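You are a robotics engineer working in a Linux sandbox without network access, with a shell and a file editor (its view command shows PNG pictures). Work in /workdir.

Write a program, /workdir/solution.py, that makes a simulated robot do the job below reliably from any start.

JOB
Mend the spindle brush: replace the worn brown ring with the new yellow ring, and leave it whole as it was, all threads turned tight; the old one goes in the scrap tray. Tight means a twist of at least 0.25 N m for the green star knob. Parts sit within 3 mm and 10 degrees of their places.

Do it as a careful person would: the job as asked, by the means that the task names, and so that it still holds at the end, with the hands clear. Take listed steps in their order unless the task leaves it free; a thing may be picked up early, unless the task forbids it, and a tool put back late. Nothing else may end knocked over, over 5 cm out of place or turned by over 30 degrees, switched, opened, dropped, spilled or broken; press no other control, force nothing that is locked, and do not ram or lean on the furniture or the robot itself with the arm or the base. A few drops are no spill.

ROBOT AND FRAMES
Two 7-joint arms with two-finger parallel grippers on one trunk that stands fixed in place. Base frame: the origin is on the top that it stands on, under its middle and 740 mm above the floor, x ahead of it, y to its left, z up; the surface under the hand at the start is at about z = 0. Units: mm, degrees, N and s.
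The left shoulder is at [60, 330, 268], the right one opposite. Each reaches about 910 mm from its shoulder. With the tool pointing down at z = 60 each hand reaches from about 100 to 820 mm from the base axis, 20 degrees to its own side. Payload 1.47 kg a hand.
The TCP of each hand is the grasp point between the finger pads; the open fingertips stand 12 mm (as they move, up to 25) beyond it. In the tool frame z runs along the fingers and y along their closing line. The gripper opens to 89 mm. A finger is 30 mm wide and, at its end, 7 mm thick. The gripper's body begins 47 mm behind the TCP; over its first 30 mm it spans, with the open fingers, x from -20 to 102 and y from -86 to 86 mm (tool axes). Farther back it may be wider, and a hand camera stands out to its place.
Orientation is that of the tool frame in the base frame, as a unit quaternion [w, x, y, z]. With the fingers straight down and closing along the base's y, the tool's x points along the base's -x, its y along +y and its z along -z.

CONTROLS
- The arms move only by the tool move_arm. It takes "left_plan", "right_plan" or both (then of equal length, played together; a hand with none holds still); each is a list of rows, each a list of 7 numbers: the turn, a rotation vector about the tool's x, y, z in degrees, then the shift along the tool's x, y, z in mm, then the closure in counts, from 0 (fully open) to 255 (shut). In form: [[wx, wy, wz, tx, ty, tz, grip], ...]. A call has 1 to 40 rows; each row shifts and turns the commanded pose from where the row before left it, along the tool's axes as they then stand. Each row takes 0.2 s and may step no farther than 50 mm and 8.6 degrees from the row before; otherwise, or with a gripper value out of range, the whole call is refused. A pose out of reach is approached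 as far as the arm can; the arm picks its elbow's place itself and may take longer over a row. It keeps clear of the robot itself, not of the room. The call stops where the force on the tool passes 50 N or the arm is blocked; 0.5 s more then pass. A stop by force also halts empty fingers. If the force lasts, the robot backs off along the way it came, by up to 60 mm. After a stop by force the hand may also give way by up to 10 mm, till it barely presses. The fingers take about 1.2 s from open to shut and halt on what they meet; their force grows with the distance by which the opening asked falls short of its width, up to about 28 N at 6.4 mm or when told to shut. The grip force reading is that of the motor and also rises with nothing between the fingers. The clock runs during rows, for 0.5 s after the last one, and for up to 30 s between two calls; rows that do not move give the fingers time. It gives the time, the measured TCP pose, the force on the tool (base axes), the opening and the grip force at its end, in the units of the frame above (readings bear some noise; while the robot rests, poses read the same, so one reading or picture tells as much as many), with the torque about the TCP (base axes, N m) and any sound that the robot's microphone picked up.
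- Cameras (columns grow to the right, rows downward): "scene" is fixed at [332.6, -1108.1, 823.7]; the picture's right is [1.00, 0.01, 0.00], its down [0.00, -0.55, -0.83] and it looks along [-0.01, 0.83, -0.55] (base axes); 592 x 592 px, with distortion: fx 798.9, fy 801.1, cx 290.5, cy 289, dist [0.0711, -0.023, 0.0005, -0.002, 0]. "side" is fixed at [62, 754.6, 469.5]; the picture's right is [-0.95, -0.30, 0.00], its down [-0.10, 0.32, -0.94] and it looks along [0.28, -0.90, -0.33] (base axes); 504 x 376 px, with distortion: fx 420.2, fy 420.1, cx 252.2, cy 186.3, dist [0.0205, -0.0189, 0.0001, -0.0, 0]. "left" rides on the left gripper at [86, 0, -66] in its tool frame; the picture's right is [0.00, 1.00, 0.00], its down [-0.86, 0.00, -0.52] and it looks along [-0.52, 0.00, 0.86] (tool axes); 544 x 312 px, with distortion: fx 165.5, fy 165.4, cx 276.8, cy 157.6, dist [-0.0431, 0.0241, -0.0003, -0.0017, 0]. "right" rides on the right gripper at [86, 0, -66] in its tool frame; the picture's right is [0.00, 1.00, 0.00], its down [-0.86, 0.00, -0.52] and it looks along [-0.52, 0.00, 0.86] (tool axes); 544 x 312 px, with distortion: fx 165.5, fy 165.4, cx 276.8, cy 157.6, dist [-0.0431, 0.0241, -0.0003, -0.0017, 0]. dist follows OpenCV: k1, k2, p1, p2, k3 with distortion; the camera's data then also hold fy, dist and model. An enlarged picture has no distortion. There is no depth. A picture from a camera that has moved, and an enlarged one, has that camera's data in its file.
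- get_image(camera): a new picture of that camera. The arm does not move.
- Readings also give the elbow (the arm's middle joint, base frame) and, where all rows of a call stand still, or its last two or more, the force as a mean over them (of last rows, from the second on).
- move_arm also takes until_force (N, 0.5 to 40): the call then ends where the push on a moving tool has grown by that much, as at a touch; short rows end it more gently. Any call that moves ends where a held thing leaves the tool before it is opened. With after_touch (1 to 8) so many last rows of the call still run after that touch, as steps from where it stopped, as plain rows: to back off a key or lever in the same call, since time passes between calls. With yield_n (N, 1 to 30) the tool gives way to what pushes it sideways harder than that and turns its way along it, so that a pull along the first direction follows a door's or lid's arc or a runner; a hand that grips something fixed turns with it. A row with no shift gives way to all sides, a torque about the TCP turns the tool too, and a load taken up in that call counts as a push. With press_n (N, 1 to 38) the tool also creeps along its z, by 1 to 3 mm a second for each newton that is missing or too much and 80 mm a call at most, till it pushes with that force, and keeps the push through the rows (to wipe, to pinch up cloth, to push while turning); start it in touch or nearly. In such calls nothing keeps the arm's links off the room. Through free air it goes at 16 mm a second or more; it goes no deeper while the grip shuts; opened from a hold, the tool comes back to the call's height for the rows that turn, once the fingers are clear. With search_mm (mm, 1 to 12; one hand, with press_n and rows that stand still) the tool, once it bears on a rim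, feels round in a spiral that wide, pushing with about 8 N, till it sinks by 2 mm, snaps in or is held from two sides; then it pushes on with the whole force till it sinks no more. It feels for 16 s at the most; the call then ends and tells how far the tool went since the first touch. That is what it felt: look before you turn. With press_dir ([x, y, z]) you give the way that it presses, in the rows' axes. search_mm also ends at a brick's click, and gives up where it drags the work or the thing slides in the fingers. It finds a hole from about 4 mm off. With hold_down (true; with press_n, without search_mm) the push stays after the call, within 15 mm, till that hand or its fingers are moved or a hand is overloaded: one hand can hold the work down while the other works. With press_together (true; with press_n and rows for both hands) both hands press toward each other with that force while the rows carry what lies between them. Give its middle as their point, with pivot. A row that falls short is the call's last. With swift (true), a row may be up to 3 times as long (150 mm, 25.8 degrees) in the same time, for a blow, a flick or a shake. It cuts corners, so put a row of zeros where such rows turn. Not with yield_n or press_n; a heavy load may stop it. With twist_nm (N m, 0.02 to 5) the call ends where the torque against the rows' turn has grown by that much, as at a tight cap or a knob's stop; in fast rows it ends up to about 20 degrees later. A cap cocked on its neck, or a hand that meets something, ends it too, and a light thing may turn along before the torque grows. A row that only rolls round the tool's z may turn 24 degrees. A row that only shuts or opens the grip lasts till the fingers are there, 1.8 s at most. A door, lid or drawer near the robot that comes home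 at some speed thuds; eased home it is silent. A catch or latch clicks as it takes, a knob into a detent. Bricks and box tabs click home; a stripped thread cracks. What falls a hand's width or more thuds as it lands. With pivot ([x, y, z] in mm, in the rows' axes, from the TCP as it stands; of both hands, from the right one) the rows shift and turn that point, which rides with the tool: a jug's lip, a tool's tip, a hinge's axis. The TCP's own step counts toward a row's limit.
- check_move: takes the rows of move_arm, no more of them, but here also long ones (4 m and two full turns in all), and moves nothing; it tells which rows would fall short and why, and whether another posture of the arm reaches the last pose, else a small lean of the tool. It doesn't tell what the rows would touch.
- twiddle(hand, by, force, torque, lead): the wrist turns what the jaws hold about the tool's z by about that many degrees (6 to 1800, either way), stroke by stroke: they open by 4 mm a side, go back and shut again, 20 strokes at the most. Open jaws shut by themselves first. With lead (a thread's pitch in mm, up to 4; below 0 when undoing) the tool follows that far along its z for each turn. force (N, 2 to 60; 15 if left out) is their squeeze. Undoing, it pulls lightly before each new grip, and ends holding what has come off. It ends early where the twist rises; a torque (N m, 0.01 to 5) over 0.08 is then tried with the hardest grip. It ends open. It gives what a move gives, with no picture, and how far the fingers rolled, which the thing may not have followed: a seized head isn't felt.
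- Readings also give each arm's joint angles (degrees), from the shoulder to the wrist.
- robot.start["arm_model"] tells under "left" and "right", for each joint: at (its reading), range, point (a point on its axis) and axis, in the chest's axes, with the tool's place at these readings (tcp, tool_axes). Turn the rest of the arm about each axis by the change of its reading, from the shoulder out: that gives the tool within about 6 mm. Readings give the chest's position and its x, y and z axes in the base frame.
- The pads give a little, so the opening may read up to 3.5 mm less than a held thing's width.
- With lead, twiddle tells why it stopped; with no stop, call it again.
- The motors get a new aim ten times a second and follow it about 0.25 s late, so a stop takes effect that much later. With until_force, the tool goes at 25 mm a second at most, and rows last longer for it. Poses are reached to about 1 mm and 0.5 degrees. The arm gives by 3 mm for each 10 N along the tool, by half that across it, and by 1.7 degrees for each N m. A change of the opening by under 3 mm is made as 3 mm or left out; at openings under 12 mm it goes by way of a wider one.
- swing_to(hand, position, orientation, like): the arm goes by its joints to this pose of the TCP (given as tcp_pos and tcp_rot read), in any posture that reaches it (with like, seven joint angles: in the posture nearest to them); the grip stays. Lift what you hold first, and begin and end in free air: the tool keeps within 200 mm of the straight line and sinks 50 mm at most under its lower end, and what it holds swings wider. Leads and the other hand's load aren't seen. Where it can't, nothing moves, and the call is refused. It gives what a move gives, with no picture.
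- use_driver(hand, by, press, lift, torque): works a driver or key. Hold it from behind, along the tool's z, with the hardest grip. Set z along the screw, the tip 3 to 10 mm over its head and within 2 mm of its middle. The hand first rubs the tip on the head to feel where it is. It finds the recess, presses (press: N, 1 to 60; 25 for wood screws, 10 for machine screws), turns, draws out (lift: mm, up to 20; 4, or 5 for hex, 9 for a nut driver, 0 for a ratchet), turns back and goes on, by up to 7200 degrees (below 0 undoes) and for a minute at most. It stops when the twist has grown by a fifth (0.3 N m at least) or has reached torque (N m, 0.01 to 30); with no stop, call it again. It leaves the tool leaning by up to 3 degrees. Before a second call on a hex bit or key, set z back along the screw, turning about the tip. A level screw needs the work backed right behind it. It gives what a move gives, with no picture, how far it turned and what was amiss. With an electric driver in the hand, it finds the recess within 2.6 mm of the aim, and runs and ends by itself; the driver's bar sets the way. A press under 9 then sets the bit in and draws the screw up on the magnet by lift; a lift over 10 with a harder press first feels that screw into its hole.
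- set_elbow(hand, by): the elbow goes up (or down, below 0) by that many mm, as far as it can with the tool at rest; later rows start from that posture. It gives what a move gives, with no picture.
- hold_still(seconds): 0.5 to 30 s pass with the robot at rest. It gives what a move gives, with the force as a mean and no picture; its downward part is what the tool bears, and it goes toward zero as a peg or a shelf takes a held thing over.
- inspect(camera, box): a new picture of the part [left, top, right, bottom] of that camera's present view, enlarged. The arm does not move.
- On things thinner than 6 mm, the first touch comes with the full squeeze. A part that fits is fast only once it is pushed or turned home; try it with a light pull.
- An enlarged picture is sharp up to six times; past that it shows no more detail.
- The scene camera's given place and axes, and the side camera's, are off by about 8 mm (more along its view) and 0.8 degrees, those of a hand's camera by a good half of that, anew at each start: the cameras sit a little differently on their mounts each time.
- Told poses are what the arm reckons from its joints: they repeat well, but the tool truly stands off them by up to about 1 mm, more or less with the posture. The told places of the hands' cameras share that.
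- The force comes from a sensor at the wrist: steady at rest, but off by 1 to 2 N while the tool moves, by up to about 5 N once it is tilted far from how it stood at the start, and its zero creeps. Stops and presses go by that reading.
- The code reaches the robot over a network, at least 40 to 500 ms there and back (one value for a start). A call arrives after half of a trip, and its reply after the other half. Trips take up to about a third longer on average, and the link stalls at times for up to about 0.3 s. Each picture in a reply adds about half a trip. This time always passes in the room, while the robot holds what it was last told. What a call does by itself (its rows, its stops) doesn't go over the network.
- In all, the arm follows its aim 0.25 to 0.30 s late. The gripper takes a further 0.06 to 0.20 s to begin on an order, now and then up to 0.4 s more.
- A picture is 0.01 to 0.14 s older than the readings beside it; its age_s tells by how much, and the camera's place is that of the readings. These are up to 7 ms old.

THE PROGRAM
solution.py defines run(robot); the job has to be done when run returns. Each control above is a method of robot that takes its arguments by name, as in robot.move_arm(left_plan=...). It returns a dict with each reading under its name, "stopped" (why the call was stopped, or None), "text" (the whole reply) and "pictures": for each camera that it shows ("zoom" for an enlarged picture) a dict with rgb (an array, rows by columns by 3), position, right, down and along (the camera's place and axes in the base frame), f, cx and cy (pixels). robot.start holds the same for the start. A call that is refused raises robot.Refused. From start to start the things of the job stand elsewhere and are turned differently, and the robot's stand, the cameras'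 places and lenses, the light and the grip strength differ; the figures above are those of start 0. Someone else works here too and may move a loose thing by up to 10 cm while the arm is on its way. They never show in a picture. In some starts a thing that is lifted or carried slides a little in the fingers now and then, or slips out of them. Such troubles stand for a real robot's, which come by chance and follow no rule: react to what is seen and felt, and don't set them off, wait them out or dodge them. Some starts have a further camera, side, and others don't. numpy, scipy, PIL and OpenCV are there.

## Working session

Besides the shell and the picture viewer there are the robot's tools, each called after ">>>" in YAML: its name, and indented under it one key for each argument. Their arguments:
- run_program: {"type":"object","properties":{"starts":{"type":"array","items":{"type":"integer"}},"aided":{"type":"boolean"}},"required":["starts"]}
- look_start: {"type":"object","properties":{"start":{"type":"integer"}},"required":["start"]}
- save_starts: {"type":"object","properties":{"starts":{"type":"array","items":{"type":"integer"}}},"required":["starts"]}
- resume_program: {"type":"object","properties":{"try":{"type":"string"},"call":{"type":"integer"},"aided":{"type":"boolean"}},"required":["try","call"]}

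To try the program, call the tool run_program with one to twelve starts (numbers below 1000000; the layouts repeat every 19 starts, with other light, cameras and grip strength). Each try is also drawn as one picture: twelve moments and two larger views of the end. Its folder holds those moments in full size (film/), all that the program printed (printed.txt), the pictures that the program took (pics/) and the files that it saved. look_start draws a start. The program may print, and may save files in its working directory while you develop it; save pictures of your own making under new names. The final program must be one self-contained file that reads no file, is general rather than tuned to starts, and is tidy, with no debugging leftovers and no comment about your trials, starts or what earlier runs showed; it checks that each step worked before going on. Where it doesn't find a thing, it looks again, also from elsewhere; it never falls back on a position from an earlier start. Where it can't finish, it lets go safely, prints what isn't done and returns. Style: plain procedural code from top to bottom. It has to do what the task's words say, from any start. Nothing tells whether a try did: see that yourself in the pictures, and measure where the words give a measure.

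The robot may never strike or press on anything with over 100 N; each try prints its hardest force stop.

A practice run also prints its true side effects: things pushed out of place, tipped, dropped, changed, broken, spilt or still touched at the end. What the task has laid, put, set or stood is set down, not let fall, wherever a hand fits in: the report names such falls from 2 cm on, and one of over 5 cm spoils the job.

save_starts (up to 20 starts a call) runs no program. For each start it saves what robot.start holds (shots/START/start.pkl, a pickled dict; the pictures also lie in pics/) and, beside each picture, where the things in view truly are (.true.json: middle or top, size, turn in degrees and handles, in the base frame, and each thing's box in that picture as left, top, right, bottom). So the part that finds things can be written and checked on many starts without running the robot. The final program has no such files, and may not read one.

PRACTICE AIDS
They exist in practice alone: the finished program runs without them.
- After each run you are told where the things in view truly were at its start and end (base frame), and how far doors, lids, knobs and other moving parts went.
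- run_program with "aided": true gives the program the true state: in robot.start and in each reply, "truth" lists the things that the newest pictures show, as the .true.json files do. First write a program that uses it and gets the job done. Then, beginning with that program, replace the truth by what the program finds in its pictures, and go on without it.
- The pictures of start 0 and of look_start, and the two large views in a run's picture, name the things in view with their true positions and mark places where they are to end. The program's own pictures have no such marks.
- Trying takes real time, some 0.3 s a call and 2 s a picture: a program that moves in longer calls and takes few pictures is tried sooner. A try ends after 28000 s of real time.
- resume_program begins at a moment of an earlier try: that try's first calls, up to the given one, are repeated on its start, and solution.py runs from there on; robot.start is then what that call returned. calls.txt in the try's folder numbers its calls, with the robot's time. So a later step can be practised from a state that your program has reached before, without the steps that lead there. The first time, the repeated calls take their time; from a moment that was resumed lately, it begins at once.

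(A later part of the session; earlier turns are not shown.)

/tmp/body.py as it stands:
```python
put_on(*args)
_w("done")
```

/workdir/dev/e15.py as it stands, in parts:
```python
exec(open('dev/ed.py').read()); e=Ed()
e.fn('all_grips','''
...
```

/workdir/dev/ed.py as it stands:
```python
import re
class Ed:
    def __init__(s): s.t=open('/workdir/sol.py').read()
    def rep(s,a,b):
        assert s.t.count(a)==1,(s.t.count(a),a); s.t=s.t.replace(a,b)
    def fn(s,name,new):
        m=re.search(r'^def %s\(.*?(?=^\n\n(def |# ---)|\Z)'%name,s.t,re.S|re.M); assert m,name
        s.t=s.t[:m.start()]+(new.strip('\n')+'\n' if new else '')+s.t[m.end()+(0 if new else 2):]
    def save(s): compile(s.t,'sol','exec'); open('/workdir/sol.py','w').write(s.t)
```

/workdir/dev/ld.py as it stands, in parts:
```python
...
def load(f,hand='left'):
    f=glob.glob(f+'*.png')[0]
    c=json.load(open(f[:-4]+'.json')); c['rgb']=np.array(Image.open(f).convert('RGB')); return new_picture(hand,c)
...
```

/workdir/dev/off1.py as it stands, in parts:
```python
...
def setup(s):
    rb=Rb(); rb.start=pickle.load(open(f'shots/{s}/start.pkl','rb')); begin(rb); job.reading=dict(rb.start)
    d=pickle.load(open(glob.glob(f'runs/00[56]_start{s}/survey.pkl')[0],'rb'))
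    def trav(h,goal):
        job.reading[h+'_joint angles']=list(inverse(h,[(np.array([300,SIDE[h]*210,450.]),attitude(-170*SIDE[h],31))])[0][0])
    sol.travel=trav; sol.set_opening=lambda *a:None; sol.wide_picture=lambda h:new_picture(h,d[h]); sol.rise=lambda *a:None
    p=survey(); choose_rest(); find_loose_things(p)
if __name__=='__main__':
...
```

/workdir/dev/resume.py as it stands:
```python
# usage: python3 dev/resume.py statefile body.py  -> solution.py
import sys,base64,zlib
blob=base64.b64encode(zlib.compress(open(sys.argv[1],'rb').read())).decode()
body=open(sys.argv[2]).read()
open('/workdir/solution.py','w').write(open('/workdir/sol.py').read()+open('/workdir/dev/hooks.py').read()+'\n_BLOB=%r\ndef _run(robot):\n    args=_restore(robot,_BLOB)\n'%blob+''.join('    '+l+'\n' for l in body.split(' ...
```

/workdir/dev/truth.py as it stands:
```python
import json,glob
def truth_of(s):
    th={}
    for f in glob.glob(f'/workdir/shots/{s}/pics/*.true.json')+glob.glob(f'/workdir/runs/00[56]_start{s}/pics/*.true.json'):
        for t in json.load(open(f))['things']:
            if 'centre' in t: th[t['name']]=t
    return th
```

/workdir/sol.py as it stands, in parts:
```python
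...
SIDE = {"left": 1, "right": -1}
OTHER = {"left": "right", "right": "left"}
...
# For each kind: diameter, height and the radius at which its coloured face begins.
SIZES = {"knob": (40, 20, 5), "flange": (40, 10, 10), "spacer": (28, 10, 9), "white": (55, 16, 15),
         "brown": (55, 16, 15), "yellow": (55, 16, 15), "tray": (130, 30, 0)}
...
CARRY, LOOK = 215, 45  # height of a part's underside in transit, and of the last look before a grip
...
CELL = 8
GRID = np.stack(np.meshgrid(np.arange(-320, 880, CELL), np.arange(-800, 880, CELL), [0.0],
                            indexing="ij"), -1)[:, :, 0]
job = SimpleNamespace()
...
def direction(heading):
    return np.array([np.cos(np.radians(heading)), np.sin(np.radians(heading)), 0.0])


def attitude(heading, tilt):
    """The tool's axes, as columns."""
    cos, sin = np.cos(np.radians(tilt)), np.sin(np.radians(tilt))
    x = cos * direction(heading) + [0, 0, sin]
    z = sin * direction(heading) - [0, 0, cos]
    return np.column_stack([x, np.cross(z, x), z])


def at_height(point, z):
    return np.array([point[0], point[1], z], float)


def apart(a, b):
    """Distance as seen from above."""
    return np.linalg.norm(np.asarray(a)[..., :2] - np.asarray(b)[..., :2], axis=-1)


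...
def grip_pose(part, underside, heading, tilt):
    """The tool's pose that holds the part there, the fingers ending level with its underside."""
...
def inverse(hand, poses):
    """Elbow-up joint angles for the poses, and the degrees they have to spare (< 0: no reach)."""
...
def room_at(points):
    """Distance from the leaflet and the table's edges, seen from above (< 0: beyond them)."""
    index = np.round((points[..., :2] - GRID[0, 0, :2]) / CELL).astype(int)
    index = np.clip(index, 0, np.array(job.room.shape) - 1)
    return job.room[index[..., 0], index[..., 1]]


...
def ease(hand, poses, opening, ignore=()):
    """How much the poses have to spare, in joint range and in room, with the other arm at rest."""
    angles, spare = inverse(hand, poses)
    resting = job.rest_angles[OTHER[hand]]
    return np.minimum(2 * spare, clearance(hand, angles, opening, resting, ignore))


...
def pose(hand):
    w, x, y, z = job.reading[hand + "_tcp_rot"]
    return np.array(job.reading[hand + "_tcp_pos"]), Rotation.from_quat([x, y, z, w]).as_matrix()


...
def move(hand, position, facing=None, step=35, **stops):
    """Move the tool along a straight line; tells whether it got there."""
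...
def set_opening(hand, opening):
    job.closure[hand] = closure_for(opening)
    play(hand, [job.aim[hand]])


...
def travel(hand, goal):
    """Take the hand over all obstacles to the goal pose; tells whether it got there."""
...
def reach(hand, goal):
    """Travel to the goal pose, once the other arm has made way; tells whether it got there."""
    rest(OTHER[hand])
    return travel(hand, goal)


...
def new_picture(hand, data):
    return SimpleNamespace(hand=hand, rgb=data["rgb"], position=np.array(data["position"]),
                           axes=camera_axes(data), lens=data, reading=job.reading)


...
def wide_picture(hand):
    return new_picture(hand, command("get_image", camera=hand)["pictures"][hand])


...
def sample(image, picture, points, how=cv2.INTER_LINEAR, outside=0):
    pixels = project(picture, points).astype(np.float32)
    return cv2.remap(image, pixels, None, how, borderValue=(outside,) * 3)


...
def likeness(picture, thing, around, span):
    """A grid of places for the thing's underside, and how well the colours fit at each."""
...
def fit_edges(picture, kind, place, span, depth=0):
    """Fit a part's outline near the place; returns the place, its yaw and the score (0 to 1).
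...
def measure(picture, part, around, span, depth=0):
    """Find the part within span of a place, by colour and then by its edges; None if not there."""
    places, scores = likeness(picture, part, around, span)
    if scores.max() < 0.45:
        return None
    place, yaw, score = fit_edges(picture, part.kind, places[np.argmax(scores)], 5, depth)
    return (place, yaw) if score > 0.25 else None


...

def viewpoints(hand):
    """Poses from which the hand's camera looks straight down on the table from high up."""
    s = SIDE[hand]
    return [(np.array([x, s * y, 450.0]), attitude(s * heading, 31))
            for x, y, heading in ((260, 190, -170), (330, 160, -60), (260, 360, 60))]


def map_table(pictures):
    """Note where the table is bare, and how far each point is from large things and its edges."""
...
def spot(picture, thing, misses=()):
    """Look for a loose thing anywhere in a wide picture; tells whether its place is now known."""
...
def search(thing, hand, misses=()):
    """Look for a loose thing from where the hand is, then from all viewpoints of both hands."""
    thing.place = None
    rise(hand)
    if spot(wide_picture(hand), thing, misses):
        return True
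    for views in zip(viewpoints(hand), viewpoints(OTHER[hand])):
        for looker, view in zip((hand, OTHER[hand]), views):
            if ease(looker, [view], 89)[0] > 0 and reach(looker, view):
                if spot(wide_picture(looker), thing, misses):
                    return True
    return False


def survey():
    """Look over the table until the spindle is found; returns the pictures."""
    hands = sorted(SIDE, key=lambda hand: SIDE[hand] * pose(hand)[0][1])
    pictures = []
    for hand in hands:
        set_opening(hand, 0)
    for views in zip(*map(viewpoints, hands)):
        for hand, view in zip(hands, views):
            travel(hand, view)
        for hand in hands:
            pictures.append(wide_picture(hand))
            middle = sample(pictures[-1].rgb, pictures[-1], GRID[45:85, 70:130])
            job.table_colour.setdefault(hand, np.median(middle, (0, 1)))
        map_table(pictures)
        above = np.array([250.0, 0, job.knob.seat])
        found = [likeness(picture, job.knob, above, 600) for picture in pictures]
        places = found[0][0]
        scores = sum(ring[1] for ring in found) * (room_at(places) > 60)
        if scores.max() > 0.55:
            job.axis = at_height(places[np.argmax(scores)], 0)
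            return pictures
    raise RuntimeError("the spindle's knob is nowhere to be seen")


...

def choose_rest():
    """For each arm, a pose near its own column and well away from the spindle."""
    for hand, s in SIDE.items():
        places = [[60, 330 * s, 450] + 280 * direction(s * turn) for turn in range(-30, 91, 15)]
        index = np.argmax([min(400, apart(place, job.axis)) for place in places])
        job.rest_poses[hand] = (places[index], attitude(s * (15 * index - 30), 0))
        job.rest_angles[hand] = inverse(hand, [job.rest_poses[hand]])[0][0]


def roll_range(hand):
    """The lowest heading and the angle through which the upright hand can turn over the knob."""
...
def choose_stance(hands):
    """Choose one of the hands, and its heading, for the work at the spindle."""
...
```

View /tmp/a.png

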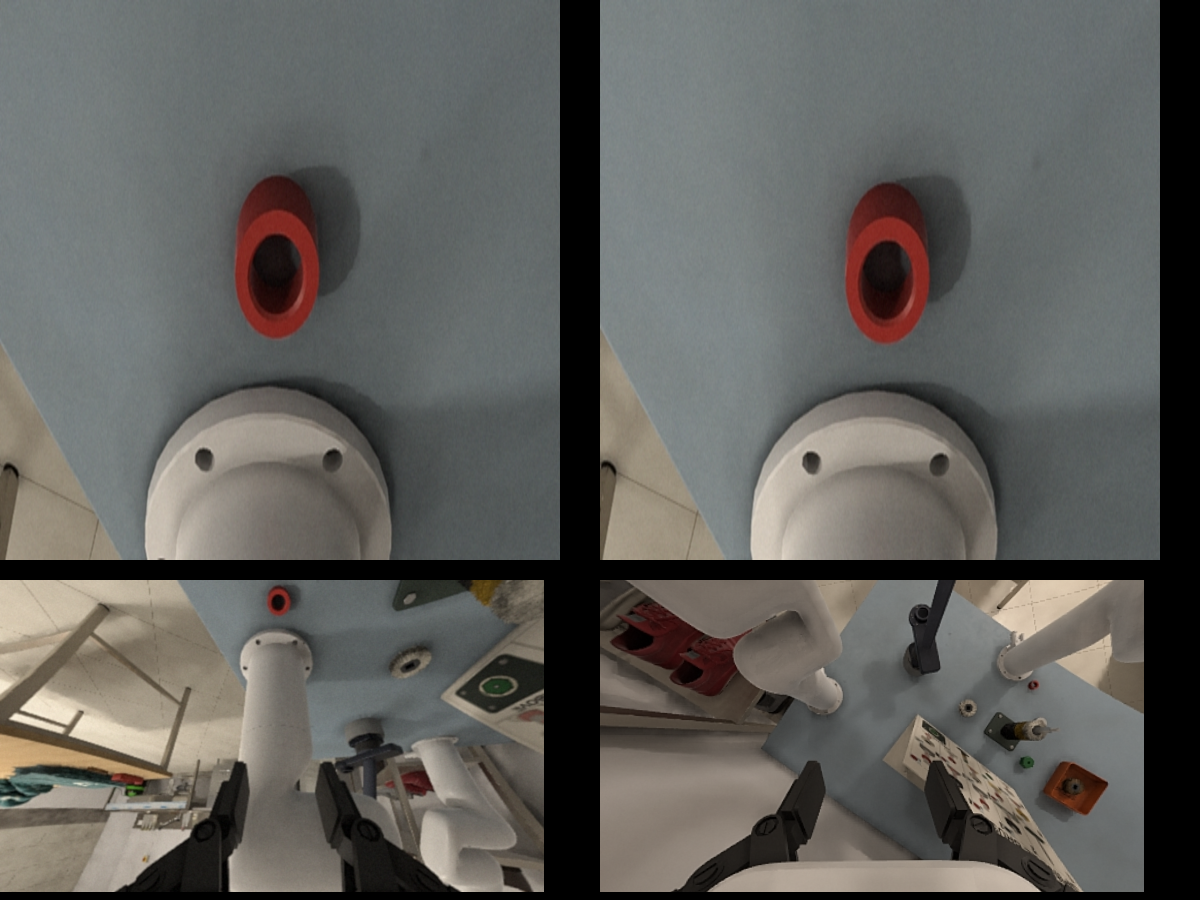

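View /workdir/runs/021_start32/film.png

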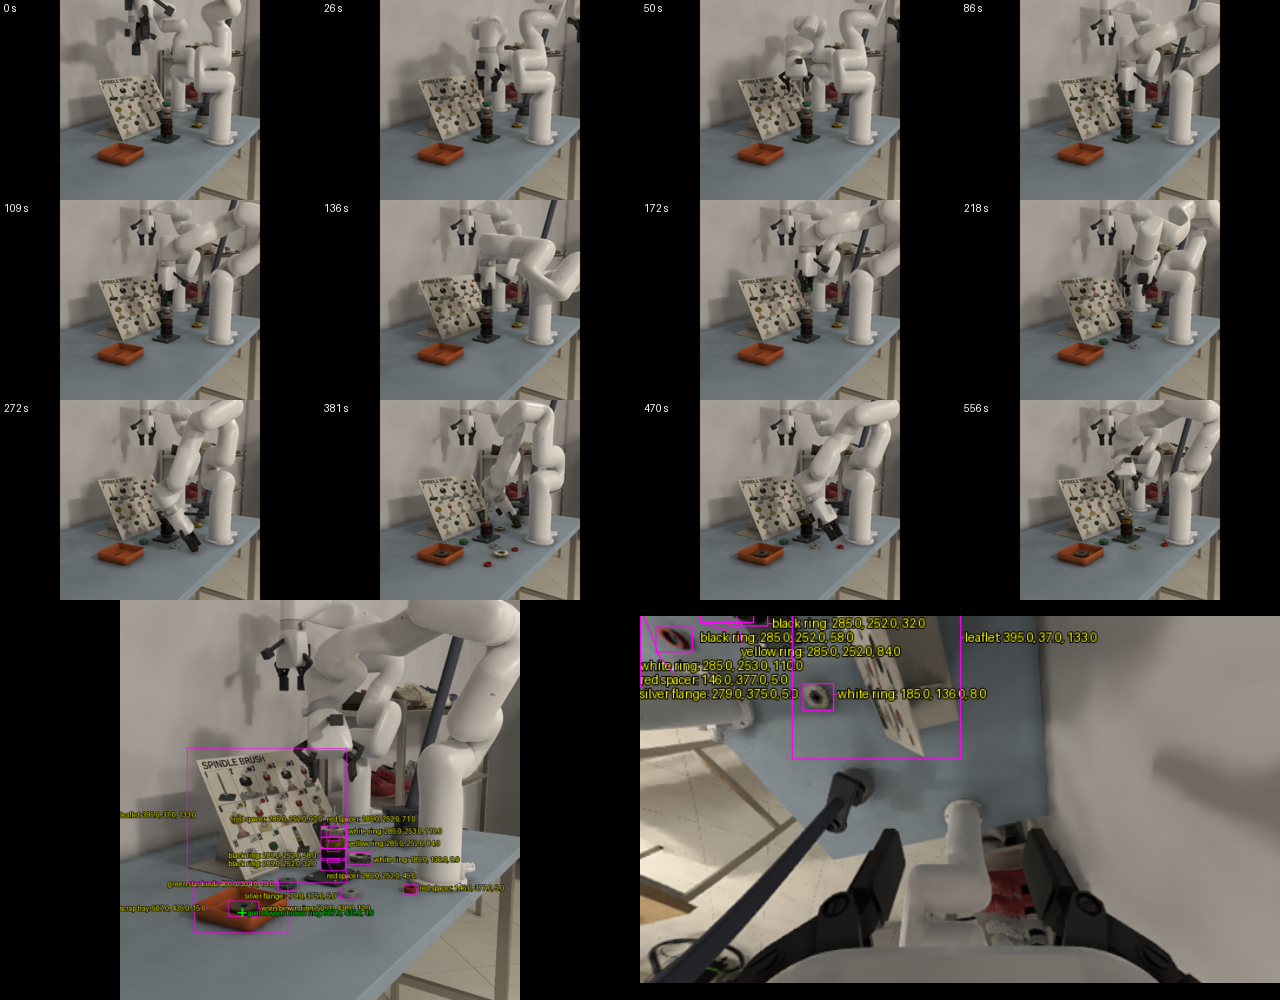

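```bash
cd /workdir && cat dev/ld.py | head -20; cat > dev/t17.py <<'EOF'
import sys,pickle,json; sys.path.insert(0,'/workdir')
import sol; from sol import *
from PIL import Image
np.set_printoptions(precision=1,suppress=True,linewidth=250)
def pic(f,hand):
    d=json.load(open(f+'.json')); d['rgb']=np.array(Image.open(f+'.png').convert('RGB')); return new_picture(hand,d)
if __name__=='__main__':
  st,a=pickle.load(open('runs/017_start32/state_237_put_on.pkl','rb')); vars(job).update(st); job.reading={}
  part=a[0]
  for inner in (9,8):
    SIZES['spacer']=(28,10,inner)
    for f in ('291','297'):
        p=pic('runs/021_start32/pics/%s_zoom'%f,'left'); pl,sc=likeness(p,part,np.array([145,374.5,0]),35)
        print(inner,sc.max(),pl[sc.argmax()],fit_edges(p,'spacer',pl[sc.argmax()],5))
    for f,h in (('288_left','left'),('294_left','left'),('300_left','left'),('303_left','left'),('307_right','right'),('311_left','left'),('322_left','left')):
        p=pic('runs/021_start32/pics/'+f,h); pl,sc=likeness(p,part,np.array([250.,0,0]),700); near=apart(pl,(146,377))<20; far=~near&(room_at(pl)>5)
        print(inner,f,'%.2f'%sc[near].max(),pl[near][sc[near].argmax()],'else %.2f'%sc[far].max(),pl[far][sc[far].argmax()])
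EOF
python3 dev/t17.py; python3 - <<'EOF'
import pickle
for s in range(19):
    d=pickle.load(open(f'/workdir/shots/{s}/start.pkl','rb')); print(s,[round(x) for x in d['left_tcp_pos']],[round(x) for x in d['left_elbow']],[round(x) for x in d['right_tcp_pos']],[round(x) for x in d['right_elbow']])
EOF
```

```text
import sys,pickle,glob,json; sys.path.insert(0,'/workdir')
import sol; from sol import *
from PIL import Image
def load(f,hand='left'):
    f=glob.glob(f+'*.png')[0]
    c=json.load(open(f[:-4]+'.json')); c['rgb']=np.array(Image.open(f).convert('RGB')); return new_picture(hand,c)
def ortho(p,P,half,res):
    a=np.arange(-half,half+1e-6,res); X,Y=np.meshgrid(a,-a)
    return sample(p.rgb,p,np.stack([X+P[0],Y+P[1],0*X+P[2]],-1))
def bright(a): return np.clip(255*(a/255.)**.6*1.1,0,255).astype('uint8')
9 0.3341986 [147.  375.5   0. ] (array([146.7, 376.3,   0. ]), 0, np.float64(0.7945016671884524))
9 0.38777372 [147.  375.5   0. ] (array([146.8, 376.3,   0. ]), 0, np.float64(0.788396707435572))
9 288_left 0.47 [145.  374.5   0. ] else 0.18 [523.  514.5   0. ]
9 294_left 0.64 [145. 378.   0.] else 0.30 [ 253.5 -311.5    0. ]
9 300_left 0.73 [148.5 378.    0. ] else 0.17 [ 253.5 -311.5    0. ]
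9 303_left 0.34 [145. 371.   0.] else 0.34 [ 390. -112.    0.]
9 307_right 0.50 [148.5 374.5   0. ] else 0.17 [596.5 458.5   0. ]
9 311_left 0.31 [152.  374.5   0. ] else 0.34 [435.5 430.5   0. ]
9 322_left 0.33 [145. 378.   0.] else 0.26 [432. 434.   0.]
8 0.8702857 [146.  375.5   0. ] (array([146.7, 376.3,   0. ]), 0, np.float64(0.7947285355350071))
8 0.8657897 [146.  375.5   0. ] (array([146.8, 376.3,   0. ]), 0, np.float64(0.7886167576223765))
8 288_left 0.80 [145. 378.   0.] else 0.18 [523.  514.5   0. ]
8 294_left 0.94 [145. 378.   0.] else 0.66 [ 250.  -290.5    0. ]
8 300_left 0.96 [148.5 378.    0. ] else 0.67 [ 250. -294.    0.]
8 303_left 0.94 [145. 371.   0.] else 0.61 [ 313.  -332.5    0. ]
8 307_right 0.79 [148.5 374.5   0. ] else 0.18 [155.5 357.    0. ]
8 311_left 0.91 [152.  374.5   0. ] else 0.47 [ 257. -210.    0.]
8 322_left 0.63 [145. 378.   0.] else 0.34 [488.  -45.5   0. ]
0 [392, -4, 399] [98, 292, 561] [325, -329, 446] [51, -546, 473]
1 [385, 73, 450] [69, 321, 565] [338, -316, 396] [43, -553, 465]
2 [320, -20, 441] [78, 304, 564] [414, -480, 349] [57, -251, 555]
3 [440, 491, 434] [89, 286, 561] [318, 36, 416] [79, -301, 564]
4 [345, 435, 359] [-7, 207, 531] [434, -330, 359] [48, -488, 520]
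5 [347, 487, 433] [18, 253, 553] [319, 31, 369] [70, -312, 565]
6 [365, 466, 363] [24, 220, 542] [320, 24, 406] [71, -310, 565]
7 [421, 468, 394] [58, 261, 558] [388, 55, 329] [113, -271, 555]
8 [319, 26, 387] [40, 341, 565] [344, -310, 369] [25, -544, 472]
9 [397, 497, 409] [56, 264, 558] [319, 33, 412] [77, -303, 564]
10 [381, 262, 386] [60, 507, 508] [379, -98, 423] [54, -350, 565]
11 [387, 414, 436] [30, 235, 548] [392, -4, 440] [105, -287, 559]
12 [307, 347, 436] [-37, 183, 508] [318, 38, 394] [76, -304, 564]
13 [186, 710, 449] [93, 320, 564] [317, 45, 419] [83, -293, 563]
14 [360, 536, 446] [54, 277, 561] [456, 79, 368] [172, -223, 522]
15 [362, 449, 354] [13, 214, 538] [389, 47, 357] [112, -273, 556]
16 [425, 365, 367] [79, 551, 466] [390, -41, 455] [89, -303, 563]
17 [332, 208, 417] [3, 442, 538] [378, -101, 362] [45, -363, 563]
18 [288, 426, 439] [-32, 208, 523] [319, 32, 427] [80, -301, 564]
```

```bash
cd /workdir && cat > dev/e16.py <<'EOF'
exec(open('dev/ed.py').read()); e=Ed()
e.rep('"spacer": (28, 10, 9)','"spacer": (28, 10, 8)')
e.rep('''    if scores.max() < 0.45:
        return None''','''    if scores.max() < 0.35:
        return None''')
e.fn('viewpoints','''
def viewpoints():
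    """Hands and poses from which their cameras look straight down on the table from high up.

    The first two lie between the shoulders. A wall may stand beyond the table's edges, so the
    others are given only where the table is known to lie below.
    """
    hands = sorted(SIDE, key=lambda hand: SIDE[hand] * pose(hand)[0][1])
    for turn in (-35, 5, 40):
        for hand in hands:
            s = SIDE[hand]
            position = [60, 330 * s, 450] + 244 * direction(s * turn)
            facing = attitude(s * (turn - 135), 31)
            if turn < 0 or room_at(position - 247 * facing[:, 2]) > 0:
                yield hand, (position, facing)
''')
e.rep('''    for views in zip(viewpoints(hand), viewpoints(OTHER[hand])):
        for looker, view in zip((hand, OTHER[hand]), views):
            if ease(looker, [view], 89)[0] > 0 and reach(looker, view):
                if spot(wide_picture(looker), thing, misses):
                    return True
    return False
''','''    for looker, view in sorted(viewpoints(), key=lambda entry: entry[0] != hand):
        if reach(looker, view) and spot(wide_picture(looker), thing, misses):
            return True
    return False
''')
e.fn('survey','''
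def survey():
    """Look over the table until the spindle is found; returns the pictures."""
    for hand in SIDE:
        set_opening(hand, 0)
    pictures, views = [], viewpoints()
    for first in views:
        for hand, view in [first] if pictures else [first, next(views)]:
            travel(hand, view)
        for hand in SIDE:
            pictures.append(wide_picture(hand))
            middle = sample(pictures[-1].rgb, pictures[-1], GRID[45:85, 70:130])
            job.table_colour.setdefault(hand, np.median(middle, (0, 1)))
        map_table(pictures)
        above = np.array([250.0, 0, job.knob.seat])
        found = [likeness(picture, job.knob, above, 600) for picture in pictures[-2:]]
        places = found[0][0]
        scores = sum(ring[1] for ring in found) * (room_at(places) > 60)
        if scores.max() > 0.55:
            job.axis = at_height(places[np.argmax(scores)], 0)
            return pictures
    raise RuntimeError("the spindle's knob is nowhere to be seen")
''')
e.fn('choose_rest','''
def choose_rest():
    """For each arm, a pose above the table, near its own column and well away from the spindle."""
    turns = np.arange(-30, 91, 15)
    for hand, s in SIDE.items():
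        places = np.array([[60, 330 * s, 470] + 305 * direction(s * turn) for turn in turns])
        index = np.argmax(np.minimum(380, apart(places, job.axis)) + np.minimum(0, room_at(places)))
        job.rest_poses[hand] = (places[index], attitude(s * turns[index], 0))
        job.rest_angles[hand] = inverse(hand, [job.rest_poses[hand]])[0][0]
''')
e.save()
EOF
python3 dev/e16.py; cat > dev/t18.py <<'EOF'
import sys; sys.path.insert(0,'/workdir'); sys.path.insert(0,'/workdir/dev')
from off1 import *
np.set_printoptions(precision=0,suppress=True,linewidth=250)
ims=[]
for s in range(19):
    setup(s); choose_stance(SIDE)
    print(s,job.axis[:2],job.hand,job.heading,job.stroke,*[(h[0],job.rest_poses[h][0][:2].round().tolist(),int(job.rest_angles[h][1]),int(room_at(job.rest_poses[h][0]))) for h in SIDE],[(h[0],*v[0][:2].round().tolist()) for h,v in viewpoints()][2:])
    im=np.zeros(job.room.shape+(3,),'uint8'); im[...,2]=job.bare*200; im[...,0]=(job.room<0)*200
    for p,c in [(job.axis,(0,255,0))]+[(job.rest_poses[h][0],(255,255,255)) for h in SIDE]+[(v[0]-247*v[1][:,2],(255,255,0)) for h,v in viewpoints()]:
        i=((p[:2]-GRID[0,0,:2])/CELL).astype(int); cv2.circle(im,(int(i[1]),int(i[0])),3,c,-1)
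    ims.append(im[::-1,::-1])
ims+=[0*ims[0]]*(-len(ims)%5)
Image.fromarray(np.vstack([np.hstack(ims[i:i+5]) for i in range(0,len(ims),5)])).save('/tmp/a.png')
EOF
python3 dev/t18.py
```

```text
0 [ 225. -118.] right 150 315 ('l', [355.0, 251.0], -26, 278) ('r', [276.0, -546.0], -26, 246) [('l', 303.0, 351.0), ('r', 303.0, -351.0), ('r', 247.0, -487.0)]
1 [ 222. -124.] left -180 315 ('l', [355.0, 251.0], -26, 258) ('r', [276.0, -546.0], -26, 278) [('l', 303.0, 351.0), ('r', 303.0, -351.0), ('r', 247.0, -487.0)]
2 [ 222. -127.] right -60 315 ('l', [355.0, 251.0], -26, 73) ('r', [276.0, -546.0], -26, 263) [('l', 303.0, 351.0), ('r', 303.0, -351.0), ('r', 247.0, -487.0)]
3 [222. 131.] left 60 315 ('l', [276.0, 546.0], -26, 235) ('r', [355.0, -251.0], -26, 158) [('r', 303.0, -351.0), ('l', 303.0, 351.0), ('l', 247.0, 487.0)]
4 [177. 131.] left -165 315 ('l', [324.0, 482.0], -26, 219) ('r', [355.0, -251.0], -26, 150) [('r', 303.0, -351.0), ('l', 303.0, 351.0), ('l', 247.0, 487.0)]
5 [225. 182.] left -150 315 ('l', [213.0, 594.0], -26, 271) ('r', [355.0, -251.0], -26, 232) [('r', 303.0, -351.0), ('l', 303.0, 351.0), ('l', 247.0, 487.0)]
6 [222. 176.] left -150 315 ('l', [213.0, 594.0], -26, 281) ('r', [355.0, -251.0], -26, 124) [('r', 303.0, -351.0), ('l', 303.0, 351.0), ('l', 247.0, 487.0)]
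7 [213. 182.] left 75 315 ('l', [213.0, 594.0], -26, 28) ('r', [355.0, -251.0], -26, 56) [('l', 303.0, 351.0), ('l', 247.0, 487.0)]
8 [ 222. -124.] left -150 315 ('l', [355.0, 251.0], -26, 220) ('r', [276.0, -546.0], -26, 263) [('l', 303.0, 351.0), ('r', 303.0, -351.0), ('r', 247.0, -487.0)]
9 [171. 230.] left -165 120 ('l', [139.0, 625.0], -26, 236) ('r', [324.0, -178.0], -26, 143) [('l', 303.0, 351.0), ('l', 247.0, 487.0)]
10 [222.  29.] left -150 315 ('l', [355.0, 409.0], -26, 150) ('r', [365.0, -330.0], -26, 278) [('r', 303.0, -351.0), ('l', 303.0, 351.0), ('r', 247.0, -487.0), ('l', 247.0, 487.0)]
11 [219.  71.] right 150 315 ('l', [324.0, 482.0], -26, 231) ('r', [365.0, -330.0], -26, 86) [('r', 303.0, -351.0), ('l', 303.0, 351.0), ('l', 247.0, 487.0)]
12 [225.  74.] left 45 315 ('l', [324.0, 482.0], -26, 240) ('r', [365.0, -330.0], -26, 254) [('r', 303.0, -351.0), ('l', 303.0, 351.0), ('l', 247.0, 487.0)]
13 [285. 251.] left 90 315 ('l', [213.0, 594.0], -26, 17) ('r', [324.0, -178.0], -26, 17) [('l', 303.0, 351.0), ('l', 247.0, 487.0)]
14 [228. 179.] left -150 315 ('l', [213.0, 594.0], -26, 263) ('r', [355.0, -251.0], -26, 191) [('r', 303.0, -351.0), ('l', 303.0, 351.0), ('l', 247.0, 487.0)]
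15 [174. 173.] left 60 315 ('l', [276.0, 546.0], -26, 204) ('r', [324.0, -178.0], -26, 238) [('r', 303.0, -351.0), ('l', 303.0, 351.0), ('l', 247.0, 487.0)]
16 [222.  77.] left 45 315 ('l', [324.0, 482.0], -26, 169) ('r', [365.0, -330.0], -26, 256) [('r', 303.0, -351.0), ('l', 303.0, 351.0), ('l', 247.0, 487.0)]
17 [225.  29.] left -150 315 ('l', [355.0, 409.0], -26, 175) ('r', [365.0, -330.0], -26, 163) [('r', 303.0, -351.0), ('l', 303.0, 351.0), ('r', 247.0, -487.0), ('l', 247.0, 487.0)]
18 [222. 128.] left 60 315 ('l', [276.0, 546.0], -26, 210) ('r', [355.0, -251.0], -26, 239) [('r', 303.0, -351.0), ('l', 303.0, 351.0), ('l', 247.0, 487.0)]
```

View /tmp/a.png

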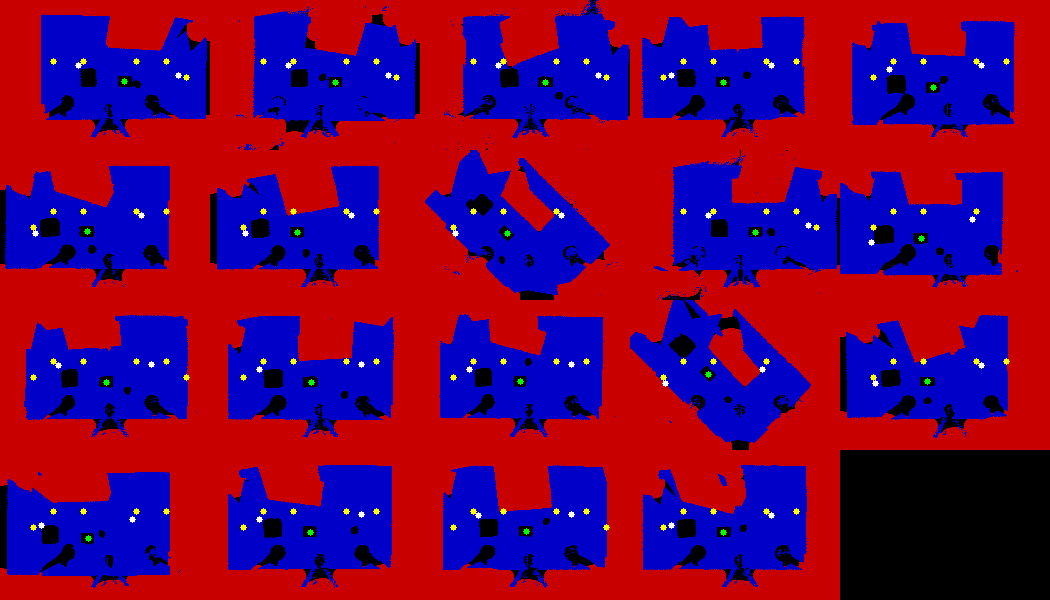

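```bash
cd /workdir && python3 - <<'EOF'
exec(open('dev/ed.py').read()); e=Ed()
e.fn('choose_rest','''
def choose_rest():
    """For each arm, a pose above the table, near its own column and well away from the spindle."""
    turns = np.arange(-30, 91, 15)
    for hand, s in SIDE.items():
        places = np.array([[60, 330 * s, 470] + 300 * direction(s * turn) for turn in turns])
        best = np.argmax(np.minimum(380, apart(places, job.axis)) + np.minimum(60, room_at(places)))
        job.rest_poses[hand] = (places[best], attitude(s * (turns[best] - 135), 0))
        job.rest_angles[hand] = inverse(hand, [job.rest_poses[hand]])[0][0]
''')
e.save()
EOF
python3 dev/t18.py | cut -c1-130;  python3 dev/resume.py runs/017_start32/state_237_put_on.pkl /tmp/body.py
```

```text
0 [ 225. -118.] right 150 315 ('l', [350.0, 252.0], -27, 284) ('r', [272.0, -542.0], -27, 246) [('l', 303.0, 351.0), ('r', 303.0, 
1 [ 222. -124.] left -180 315 ('l', [350.0, 252.0], -27, 265) ('r', [272.0, -542.0], -27, 278) [('l', 303.0, 351.0), ('r', 303.0, 
2 [ 222. -127.] right -60 315 ('l', [350.0, 252.0], -27, 81) ('r', [272.0, -542.0], -27, 263) [('l', 303.0, 351.0), ('r', 303.0, -
3 [222. 131.] left 60 315 ('l', [272.0, 542.0], -27, 235) ('r', [350.0, -252.0], -27, 163) [('r', 303.0, -351.0), ('l', 303.0, 351
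4 [177. 131.] left -165 315 ('l', [272.0, 542.0], -27, 240) ('r', [350.0, -252.0], -27, 156) [('r', 303.0, -351.0), ('l', 303.0, 3
5 [225. 182.] left -150 315 ('l', [210.0, 590.0], -27, 263) ('r', [350.0, -252.0], -27, 224) [('r', 303.0, -351.0), ('l', 303.0, 3
6 [222. 176.] left -150 315 ('l', [210.0, 590.0], -27, 273) ('r', [350.0, -252.0], -27, 131) [('r', 303.0, -351.0), ('l', 303.0, 3
7 [213. 182.] left 75 315 ('l', [272.0, 542.0], -27, 100) ('r', [350.0, -252.0], -27, 64) [('l', 303.0, 351.0), ('l', 247.0, 487.0
8 [ 222. -124.] left -150 315 ('l', [350.0, 252.0], -27, 226) ('r', [272.0, -542.0], -27, 263) [('l', 303.0, 351.0), ('r', 303.0, 
9 [171. 230.] left -165 120 ('l', [138.0, 620.0], -27, 235) ('r', [320.0, -180.0], -27, 150) [('l', 303.0, 351.0), ('l', 247.0, 48
10 [222.  29.] left -150 315 ('l', [350.0, 408.0], -27, 150) ('r', [360.0, -330.0], -27, 282) [('r', 303.0, -351.0), ('l', 303.0, 
11 [219.  71.] right 150 315 ('l', [320.0, 480.0], -27, 238) ('r', [360.0, -330.0], -27, 91) [('r', 303.0, -351.0), ('l', 303.0, 3
12 [225.  74.] left 45 315 ('l', [320.0, 480.0], -27, 240) ('r', [360.0, -330.0], -27, 257) [('r', 303.0, -351.0), ('l', 303.0, 35
13 [285. 251.] left 90 315 ('l', [210.0, 590.0], -27, 11) ('r', [350.0, -252.0], -27, 102) [('l', 303.0, 351.0), ('l', 247.0, 487.
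14 [228. 179.] left -150 315 ('l', [210.0, 590.0], -27, 255) ('r', [350.0, -252.0], -27, 196) [('r', 303.0, -351.0), ('l', 303.0, 
15 [174. 173.] left 60 315 ('l', [272.0, 542.0], -27, 204) ('r', [320.0, -180.0], -27, 243) [('r', 303.0, -351.0), ('l', 303.0, 35
16 [222.  77.] left 45 315 ('l', [320.0, 480.0], -27, 175) ('r', [360.0, -330.0], -27, 256) [('r', 303.0, -351.0), ('l', 303.0, 35
17 [225.  29.] left -150 315 ('l', [350.0, 408.0], -27, 175) ('r', [360.0, -330.0], -27, 164) [('r', 303.0, -351.0), ('l', 303.0, 
18 [222. 128.] left 60 315 ('l', [272.0, 542.0], -27, 210) ('r', [350.0, -252.0], -27, 246) [('r', 303.0, -351.0), ('l', 303.0, 35
```

>>> resume_program:
  try: "runs/017_start32"
  call: 237
  aided: true

```text
start 32: the program crashed; ended at 645 s after 136 calls; force stops 0; side effects: none; picture: runs/022_start32/film.png
truly, at the start (base frame, mm): black ring middle [285.0, 252.0, 32.0], turned -135.0 degrees; red spacer middle [285.0, 252.0, 45.0], turned -135.0 degrees; black ring middle [285.0, 252.0, 58.0], turned -135.0 degrees; red spacer middle [285.0, 252.0, 71.0], turned -135.0 degrees; yellow ring middle [79.0, 93.0, 8.0], turned 31.0 degrees; red spacer middle [285.0, 252.0, 97.0], turned -135.0 degrees; white ring middle [285.0, 252.0, 110.0], turned -135.0 degrees; red spacer middle [285.0, 252.0, 123.0], turned -135.0 degrees; white ring middle [285.0, 252.0, 136.0], turned -135.0 degrees; silver flange middle [285.0, 252.0, 149.0], turned -135.0 degrees; green star knob middle [285.0, 252.0, 164.0], turned -135.0 degrees; worn brown ring middle [285.0, 252.0, 84.0], turned -135.0 degrees; brush scrap top [506.0, 435.0, 4.0], turned -132.0 degrees; leaflet middle [395.0, 37.0, 133.0], turned -138.0 degrees
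truly, at the end (base frame, mm): black ring middle [285.0, 252.0, 32.0], turned -135.0 degrees; red spacer middle [285.0, 252.0, 45.0], turned -135.0 degrees; black ring middle [285.0, 252.0, 58.0], turned -135.0 degrees; red spacer middle [285.0, 252.0, 71.0], turned -135.0 degrees; yellow ring middle [285.0, 252.0, 84.0], turned -45.0 degrees; red spacer middle [285.0, 252.0, 97.0], turned -135.0 degrees; white ring middle [285.0, 253.0, 110.0], turned -135.0 degrees; red spacer middle [146.0, 377.0, 5.0], turned -76.0 degrees; white ring middle [185.0, 136.0, 8.0], turned 165.0 degrees; silver flange middle [279.0, 375.0, 5.0], turned 45.0 degrees; green star knob middle [400.0, 304.0, 10.0], turned -86.0 degrees; worn brown ring middle [505.0, 438.0, 12.0], turned -120.0 degrees; brush scrap top [507.0, 435.0, 4.0], turned -132.0 degrees; leaflet middle [395.0, 37.0, 133.0], turned -138.0 degrees
Traceback (most recent call last):
  File "solution.py", line 1368, in run
    try: _run(robot)
         ~~~~^^^^^^^
  File "solution.py", line 1375, in _run
    put_on(*args)
    ~~~~~~^^^^^^^
  File "solution.py", line 1351, in g
    return f(*a)
  File "solution.py", line 1312, in g
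    try: r = f(*a, **k)
             ~^^^^^^^^^
  File "solution.py", line 1158, in put_on
    fetch_for_mounting(part)
    ~~~~~~~~~~~~~~~~~~^^^^^^
  File "solution.py", line 1138, in fetch_for_mounting
    take(part, grips_for_mounting)
    ~~~~^^^^^^^^^^^^^^^^^^^^^^^^^^
  File "solution.py", line 1312, in g
    try: r = f(*a, **k)
             ~^^^^^^^^^
  File "solution.py", line 926, in take
    raise RuntimeError(f"the {part.name} cannot be picked up")
RuntimeError: the upper spacer cannot be picked up
```

```bash
cd /workdir && grep -v "likeness\|> rest" runs/022_start32/log.txt | cut -c1-170 | sed -n 15,70p
```

```text
 474.8    < choose_grip upper spacer [145. 378.   0.] ((left,_,35),(left,_,35),(right,_,35),(left,_,-30)) = (left,30,-32) 
 480.6    . 7 sw l [148.6 380.2 244.5] F [-0.7  0.3  1.4] Mz 0.06 w 48.0 J -29 -48 -1 152 0 108 1 
 482.1    . 8 mo l [147.1 378.6 138.3] F [-0.8  0.4  1.4] Mz 0.08 w 48.0 J -28 -42 -1 167 0 87 1 
 482.1    . 9 inspect
 482.1     < fit_edges pic spacer [146. 376.   0.] 5 0 = ([146.6 376.3   0. ],0,0.79) ERR [ 0.6 -0.7  0. ] yaw -76.0 tilt 0
 482.1    < measure pic upper spacer [145. 378.   0.] 35 = ([146.6 376.3   0. ],0) 
 482.1    < choose_grip upper spacer [146.6 376.3   0. ] ((left,_,35),(left,[30],-32)) = (left,30,-32) 
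 483.9    . 10 mo l [148.7 378.2 104.3] F [-0.7  0.4  1.3] Mz 0.07 w 48.0 J -28 -37 -2 170 0 79 1 
 484.8     . 11 mo l [148.8 378.3 104.4] F [-0.6  0.5  1.5] Mz 0.07 w 48.0 J -28 -37 -2 170 0 79 1 
 484.8    < lower left [149.9 378.2  29.5] _ 8 = 74.94 
 484.8    > look_for upper spacer left
 485.8     . 12 mo l [148.8 378.3 104.4] F [-0.6  0.5  1.2] Mz 0.07 w 48.0 J -28 -37 -2 170 0 79 1 
 488.5     . 13 mo l [148.4 378.2 243.2] F [-0.9  0.4  1.3] Mz 0.07 w 48.0 J -29 -48 0 153 0 108 1 
 488.5     > search upper spacer left ()
 488.5      . 14 get_image
 488.5      < spot pic upper spacer () = True [145. 378.   0.]
 488.5     < search = True 
 488.5    < choose_grip upper spacer [145. 378.   0.] ((left,_,35),(left,_,35),(right,_,35),(left,_,-30)) = (left,30,-30) 
 491.9    . 15 sw l [148.2 380.1 244.3] F [-0.8  0.5  1.1] Mz 0.07 w 48.0 J -29 -50 -1 153 0 107 1 
 493.4    . 16 mo l [147.3 379.  134.7] F [-0.5  0.2  1.1] Mz 0.05 w 48.0 J -29 -45 -1 169 0 86 1 
 493.4    . 17 inspect
 493.4     < fit_edges pic spacer [146. 376.   0.] 5 0 = ([146.8 376.5   0. ],0,0.79) ERR [ 0.8 -0.5  0. ] yaw -76.0 tilt 0
 493.4    < measure pic upper spacer [145. 378.   0.] 35 = ([146.8 376.5   0. ],0) 
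 493.4    < choose_grip upper spacer [146.8 376.5   0. ] ((left,_,35),(left,[30],-30)) = (left,30,-30) 
 495.0    . 18 mo l [148.3 378.7 105.7] F [-0.7  0.6  1.6] Mz 0.08 w 48.0 J -28 -40 -1 172 0 79 1 
 495.9     . 19 mo l [148.2 378.7 105.7] F [-0.8  0.6  1.5] Mz 0.08 w 48.0 J -28 -40 -1 172 0 79 1 
 495.9    < lower left [149.8 378.2  29.5] _ 8 = 76.25 
 495.9    > look_for upper spacer left
 496.9     . 20 mo l [148.2 378.7 105.7] F [-0.6  0.6  1.6] Mz 0.08 w 48.0 J -28 -40 -1 172 0 79 1 
 499.6     . 21 mo l [148.  378.5 242.9] F [-0.6  0.7  1.1] Mz 0.08 w 48.0 J -28 -51 -1 153 0 107 2 
 499.6     > search upper spacer left ()
 499.6      . 22 get_image
 499.6      < spot pic upper spacer () = True [145. 378.   0.]
 499.6     < search = True 
 499.6    < choose_grip upper spacer [145. 378.   0.] ((left,_,35),(left,_,35),(right,_,35),(left,_,-30)) = (left,20,-32) 
 502.6    . 23 sw l [148.8 379.2 244.5] F [-1.   0.5  1.5] Mz 0.07 w 48.0 J -24 -48 0 152 -2 108 -4 
 504.1    . 24 mo l [148.3 379.9 138.7] F [-0.7  0.2  1.5] Mz 0.04 w 48.0 J -24 -42 -1 167 -3 87 -3 
 504.1    . 25 inspect
 504.1     < fit_edges pic spacer [146. 376.   0.] 5 0 = ([146.4 376.3   0. ],0,0.80) ERR [ 0.4 -0.7  0. ] yaw -76.0 tilt 0
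 504.1    < measure pic upper spacer [145. 378.   0.] 35 = ([146.4 376.3   0. ],0) 
 504.1    < choose_grip upper spacer [146.4 376.3   0. ] ((left,_,35),(left,[20],-32)) = (left,20,-32) 
 505.9    . 26 mo l [149.3 378.9 107.7] F [-0.9  0.9  1.6] Mz 0.11 w 48.0 J -23 -38 -1 170 -2 79 -2 
 506.8     . 27 mo l [149.2 379.  106.6] F [-0.7  0.8  1.6] Mz 0.09 w 48.0 J -23 -38 -1 170 -2 79 -2 
 506.8    < lower left [150.  377.6  29.5] _ 8 = 77.14 
 506.8    > look_for upper spacer left
 507.7     . 28 mo l [149.4 379.  106.7] F [-0.7  0.7  1.5] Mz 0.09 w 48.0 J -23 -38 -1 170 -2 79 -2 
 510.4     . 29 mo l [149.2 378.8 243.4] F [-0.8  0.7  1.2] Mz 0.08 w 48.0 J -23 -49 -1 153 -2 108 -3 
 510.4     > search upper spacer left ()
 510.4      . 30 get_image
 510.4      < spot pic upper spacer () = True [145. 378.   0.]
 510.4     < search = True 
 510.4    < choose_grip upper spacer [145. 378.   0.] ((left,_,35),(left,_,35),(right,_,35),(left,_,-30)) = (left,40,-32) 
 513.4    . 31 sw l [147.9 381.  244.6] F [-0.3  0.4  1.5] Mz 0.05 w 48.0 J -35 -48 -1 152 2 108 5 
 515.0    . 32 mo l [147.6 379.9 138.6] F [-0.9  0.1  1.8] Mz 0.07 w 48.0 J -34 -42 -1 167 2 87 5 
 515.0    . 33 inspect
 515.0     < fit_edges pic spacer [146. 376.   0.] 5 0 = ([146.8 376.5   0. ],0,0.78) ERR [ 0.8 -0.5  0. ] yaw -76.0 tilt 0
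```

```bash
cd /workdir && cat > /tmp/body2.py <<'EOF'
part=args[0]; P=np.array([146.5,376.3,0])
set_opening('left',48)
travel('left',grip_pose(part,at_height(P,CARRY),30,-32))
def rows_to(cur, poses, grip):
    p, R = cur; plan = []
    for q, S in poses:
        plan.append([*Rotation.from_matrix(R.T @ S).as_rotvec(degrees=True).tolist(), *(R.T @ (q - p)).tolist(), grip]); p, R = q, S
    return plan
for h,t in ((30,-32),(30,-25),(30,-38),(30,-45),(0,-32),(60,-32),(-170,35),(-170,45),(-170,55)):
    poses=[grip_pose(part,at_height(P,z),h,t) for z in range(210,-1,-10)]
    r=robot.check_move(left_plan=rows_to(pose('left'),poses,job.closure['left']))
    print(h,t,r['text'][:700])
move('left',*grip_pose(part,at_height(P,30),30,-32))
print(job.reading['text'])
EOF
python3 dev/resume.py runs/017_start32/state_237_put_on.pkl /tmp/body2.py
```

```text
(no output)
```

>>> resume_program:
  try: "runs/017_start32"
  call: 237

```text
start 32: the program ran to its end; ended at 476 s after 13 calls; force stops 0; side effects: none; picture: runs/023_start32/film.png
truly, at the start (base frame, mm): black ring middle [285.0, 252.0, 32.0], turned -135.0 degrees; red spacer middle [285.0, 252.0, 45.0], turned -135.0 degrees; black ring middle [285.0, 252.0, 58.0], turned -135.0 degrees; red spacer middle [285.0, 252.0, 71.0], turned -135.0 degrees; yellow ring middle [79.0, 93.0, 8.0], turned 31.0 degrees; red spacer middle [285.0, 252.0, 97.0], turned -135.0 degrees; white ring middle [285.0, 252.0, 110.0], turned -135.0 degrees; red spacer middle [285.0, 252.0, 123.0], turned -135.0 degrees; white ring middle [285.0, 252.0, 136.0], turned -135.0 degrees; silver flange middle [285.0, 252.0, 149.0], turned -135.0 degrees; green star knob middle [285.0, 252.0, 164.0],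 turned -135.0 degrees; worn brown ring middle [285.0, 252.0, 84.0], turned -135.0 degrees; brush scrap top [506.0, 435.0, 4.0], turned -132.0 degrees; leaflet middle [395.0, 37.0, 133.0], turned -138.0 degrees
truly, at the end (base frame, mm): black ring middle [285.0, 252.0, 32.0], turned -135.0 degrees; red spacer middle [285.0, 252.0, 45.0], turned -135.0 degrees; black ring middle [285.0, 252.0, 58.0], turned -135.0 degrees; red spacer middle [285.0, 252.0, 71.0], turned -135.0 degrees; yellow ring middle [285.0, 252.0, 84.0], turned -45.0 degrees; red spacer middle [285.0, 252.0, 97.0], turned -135.0 degrees; white ring middle [285.0, 253.0, 110.0], turned -135.0 degrees; red spacer middle [208.0, 424.0, 5.0], turned -75.0 degrees; white ring middle [185.0, 136.0, 8.0], turned 165.0 degrees; silver flange middle [279.0, 375.0, 5.0], turned 45.0 degrees; green star knob middle [400.0, 304.0, 10.0], turned -86.0 degrees; worn brown ring middle [505.0, 438.0, 12.0], turned -120.0 degrees; brush scrap top [507.0, 435.0, 4.0], turned -132.0 degrees; scrap tray middle [507.0, 435.0, 15.0], turned -132.0 degrees; leaflet middle [395.0, 37.0, 133.0], turned -138.0 degrees
ow 15: the arm would meet the robot's body; short by 8.0 mm and 0.0 degrees; another posture of the arm reaches the last pose)
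30 -38 left hand would fall short: row 16, 17, 18, 19, 20, 21, 22 (row 16: the arm would meet the robot's body; short by 10.0 mm and 0.0 degrees; another posture of the arm reaches the last pose)
30 -45 left hand would fall short: row 16, 17, 18, 19, 20, 21, 22 (row 16: the arm would meet the robot's body; short by 10.0 mm and 0.0 degrees; another posture of the arm reaches the last pose)
0 -32 left hand would fall short: row 8, 9, 10, 11, 12, 13, 14, 15, 16, 17, 18, 19, 20, 21, 22 (row 8: the arm would meet the robot's body; short by 13.0 mm and 0.0 degrees; no clear posture reaches the last pose from here)
60 -32 left hand would fall short: row 8, 9, 10, 11, 12, 13, 14, 15, 16, 17, 18, 19, 20, 21, 22 (row 8: the arm would meet the robot's body; short by 13.0 mm and 0.0 degrees; no clear posture reaches the last pose from here)
-170 35 left hand would fall short: row 8, 9, 10, 11, 12, 13, 14, 15, 16, 17, 18, 19, 20, 21, 22 (row 8: the arm would meet the robot's body; short by 9.0 mm and 0.0 degrees; no clear posture reaches the last pose from here)
-170 45 left hand would fall short: row 8, 9, 10, 11, 12, 13, 14, 15, 16, 17, 18, 19, 20, 21, 22 (row 8: the arm would meet the robot's body; short by 4.0 mm and 0.0 degrees; no clear posture reaches the last pose from here)
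-170 55 left hand would fall short: row 15, 16, 17, 18, 19, 20, 21, 22 (row 15: the arm would meet the robot's body; short by 6.0 mm and 0.0 degrees; another posture of the arm reaches the last pose)
clock: 476.1
left_tcp_pos: [148.9, 378.0, 104.6]
left_tcp_rot: [0.072, 0.928, 0.251, -0.267]
left_force: [-0.6, 0.2, 1.7]
left_moment: [0.06, -0.2, 0.05]
left_width: 48.0
left_finger_force: 0.1
left_joint angles: [-28.1, -36.9, -1.5, 170.4, -0.2, 78.5, 1.4]
left_elbow: [-59.1, 267.8, 534.0]
left hand out of reach, approached as far as the arm can: row 5 (row 5: the arm would meet the robot's body; short by 14.0 mm and 0.0 degrees)
right_tcp_pos: [302.6, -190.2, 450.6]
right_tcp_rot: [0.0, 0.966, 0.259, -0.001]
right_force: [0.4, 0.3, -0.1]
right_moment: [-0.04, 0.05, 0.02]
right_width: 75.2
right_finger_force: 0.1
right_joint angles: [30.1, -32.1, -0.1, 109.0, 0.0, 103.2, 0.0]
right_elbow: [-36.1, -386.1, 544.2]
left joints allow a turn about the tool's z of: [10.0, -10.0]
chest position: [0.0, 0.1, 267.8]
chest axes: [[1.0, 0.0, 0.0], [0.0, 1.0, 0.0], [0.0, 0.0, 1.0]]
```

```bash
cd /workdir && cat > /tmp/body2.py <<'EOF'
import re
part=args[0]; C=np.array([60,330.,0]); u=direction(29)
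def rows_to(cur, poses, grip):
    p, R = cur; plan = []
    for q, S in poses:
        plan.append([*Rotation.from_matrix(R.T @ S).as_rotvec(degrees=True).tolist(), *(R.T @ (q - p)).tolist(), grip]); p, R = q, S
    return plan
for op in (48,75):
  set_opening('left',op)
  for h,t in ((29,-32),(29,-45),(29,-20),(-175,35),(-175,55)):
    travel('left',grip_pose(part,at_height(C+190*u,CARRY),h,t))
    out=[];mod=[]
    for z in (0,15,30,45,60,75,90,120,150,180,215):
        ds=[190,170,150]+list(range(140,60,-3))
        poses=[grip_pose(part,at_height(C+d*u,z),h,t) for d in ds]
        r=robot.check_move(left_plan=rows_to(pose('left'),poses,job.closure['left']))
        m=re.search(r'\(row (\d+): (.*?);',r['text'])
        out.append('%3d%s'%(ds[int(m[1])-1],'b' if 'body' in m[2] else '?') if m else ' -- ')
        e=ease('left',poses,op,[t.name for t in job.things]); mod.append('%3d '%ds[np.argmax(e<4)])
    print(op,h,t,'sim  ',*out); print(op,h,t,'model',*mod)
EOF
python3 dev/resume.py runs/017_start32/state_237_put_on.pkl /tmp/body2.py
```

```text
(no output)
```

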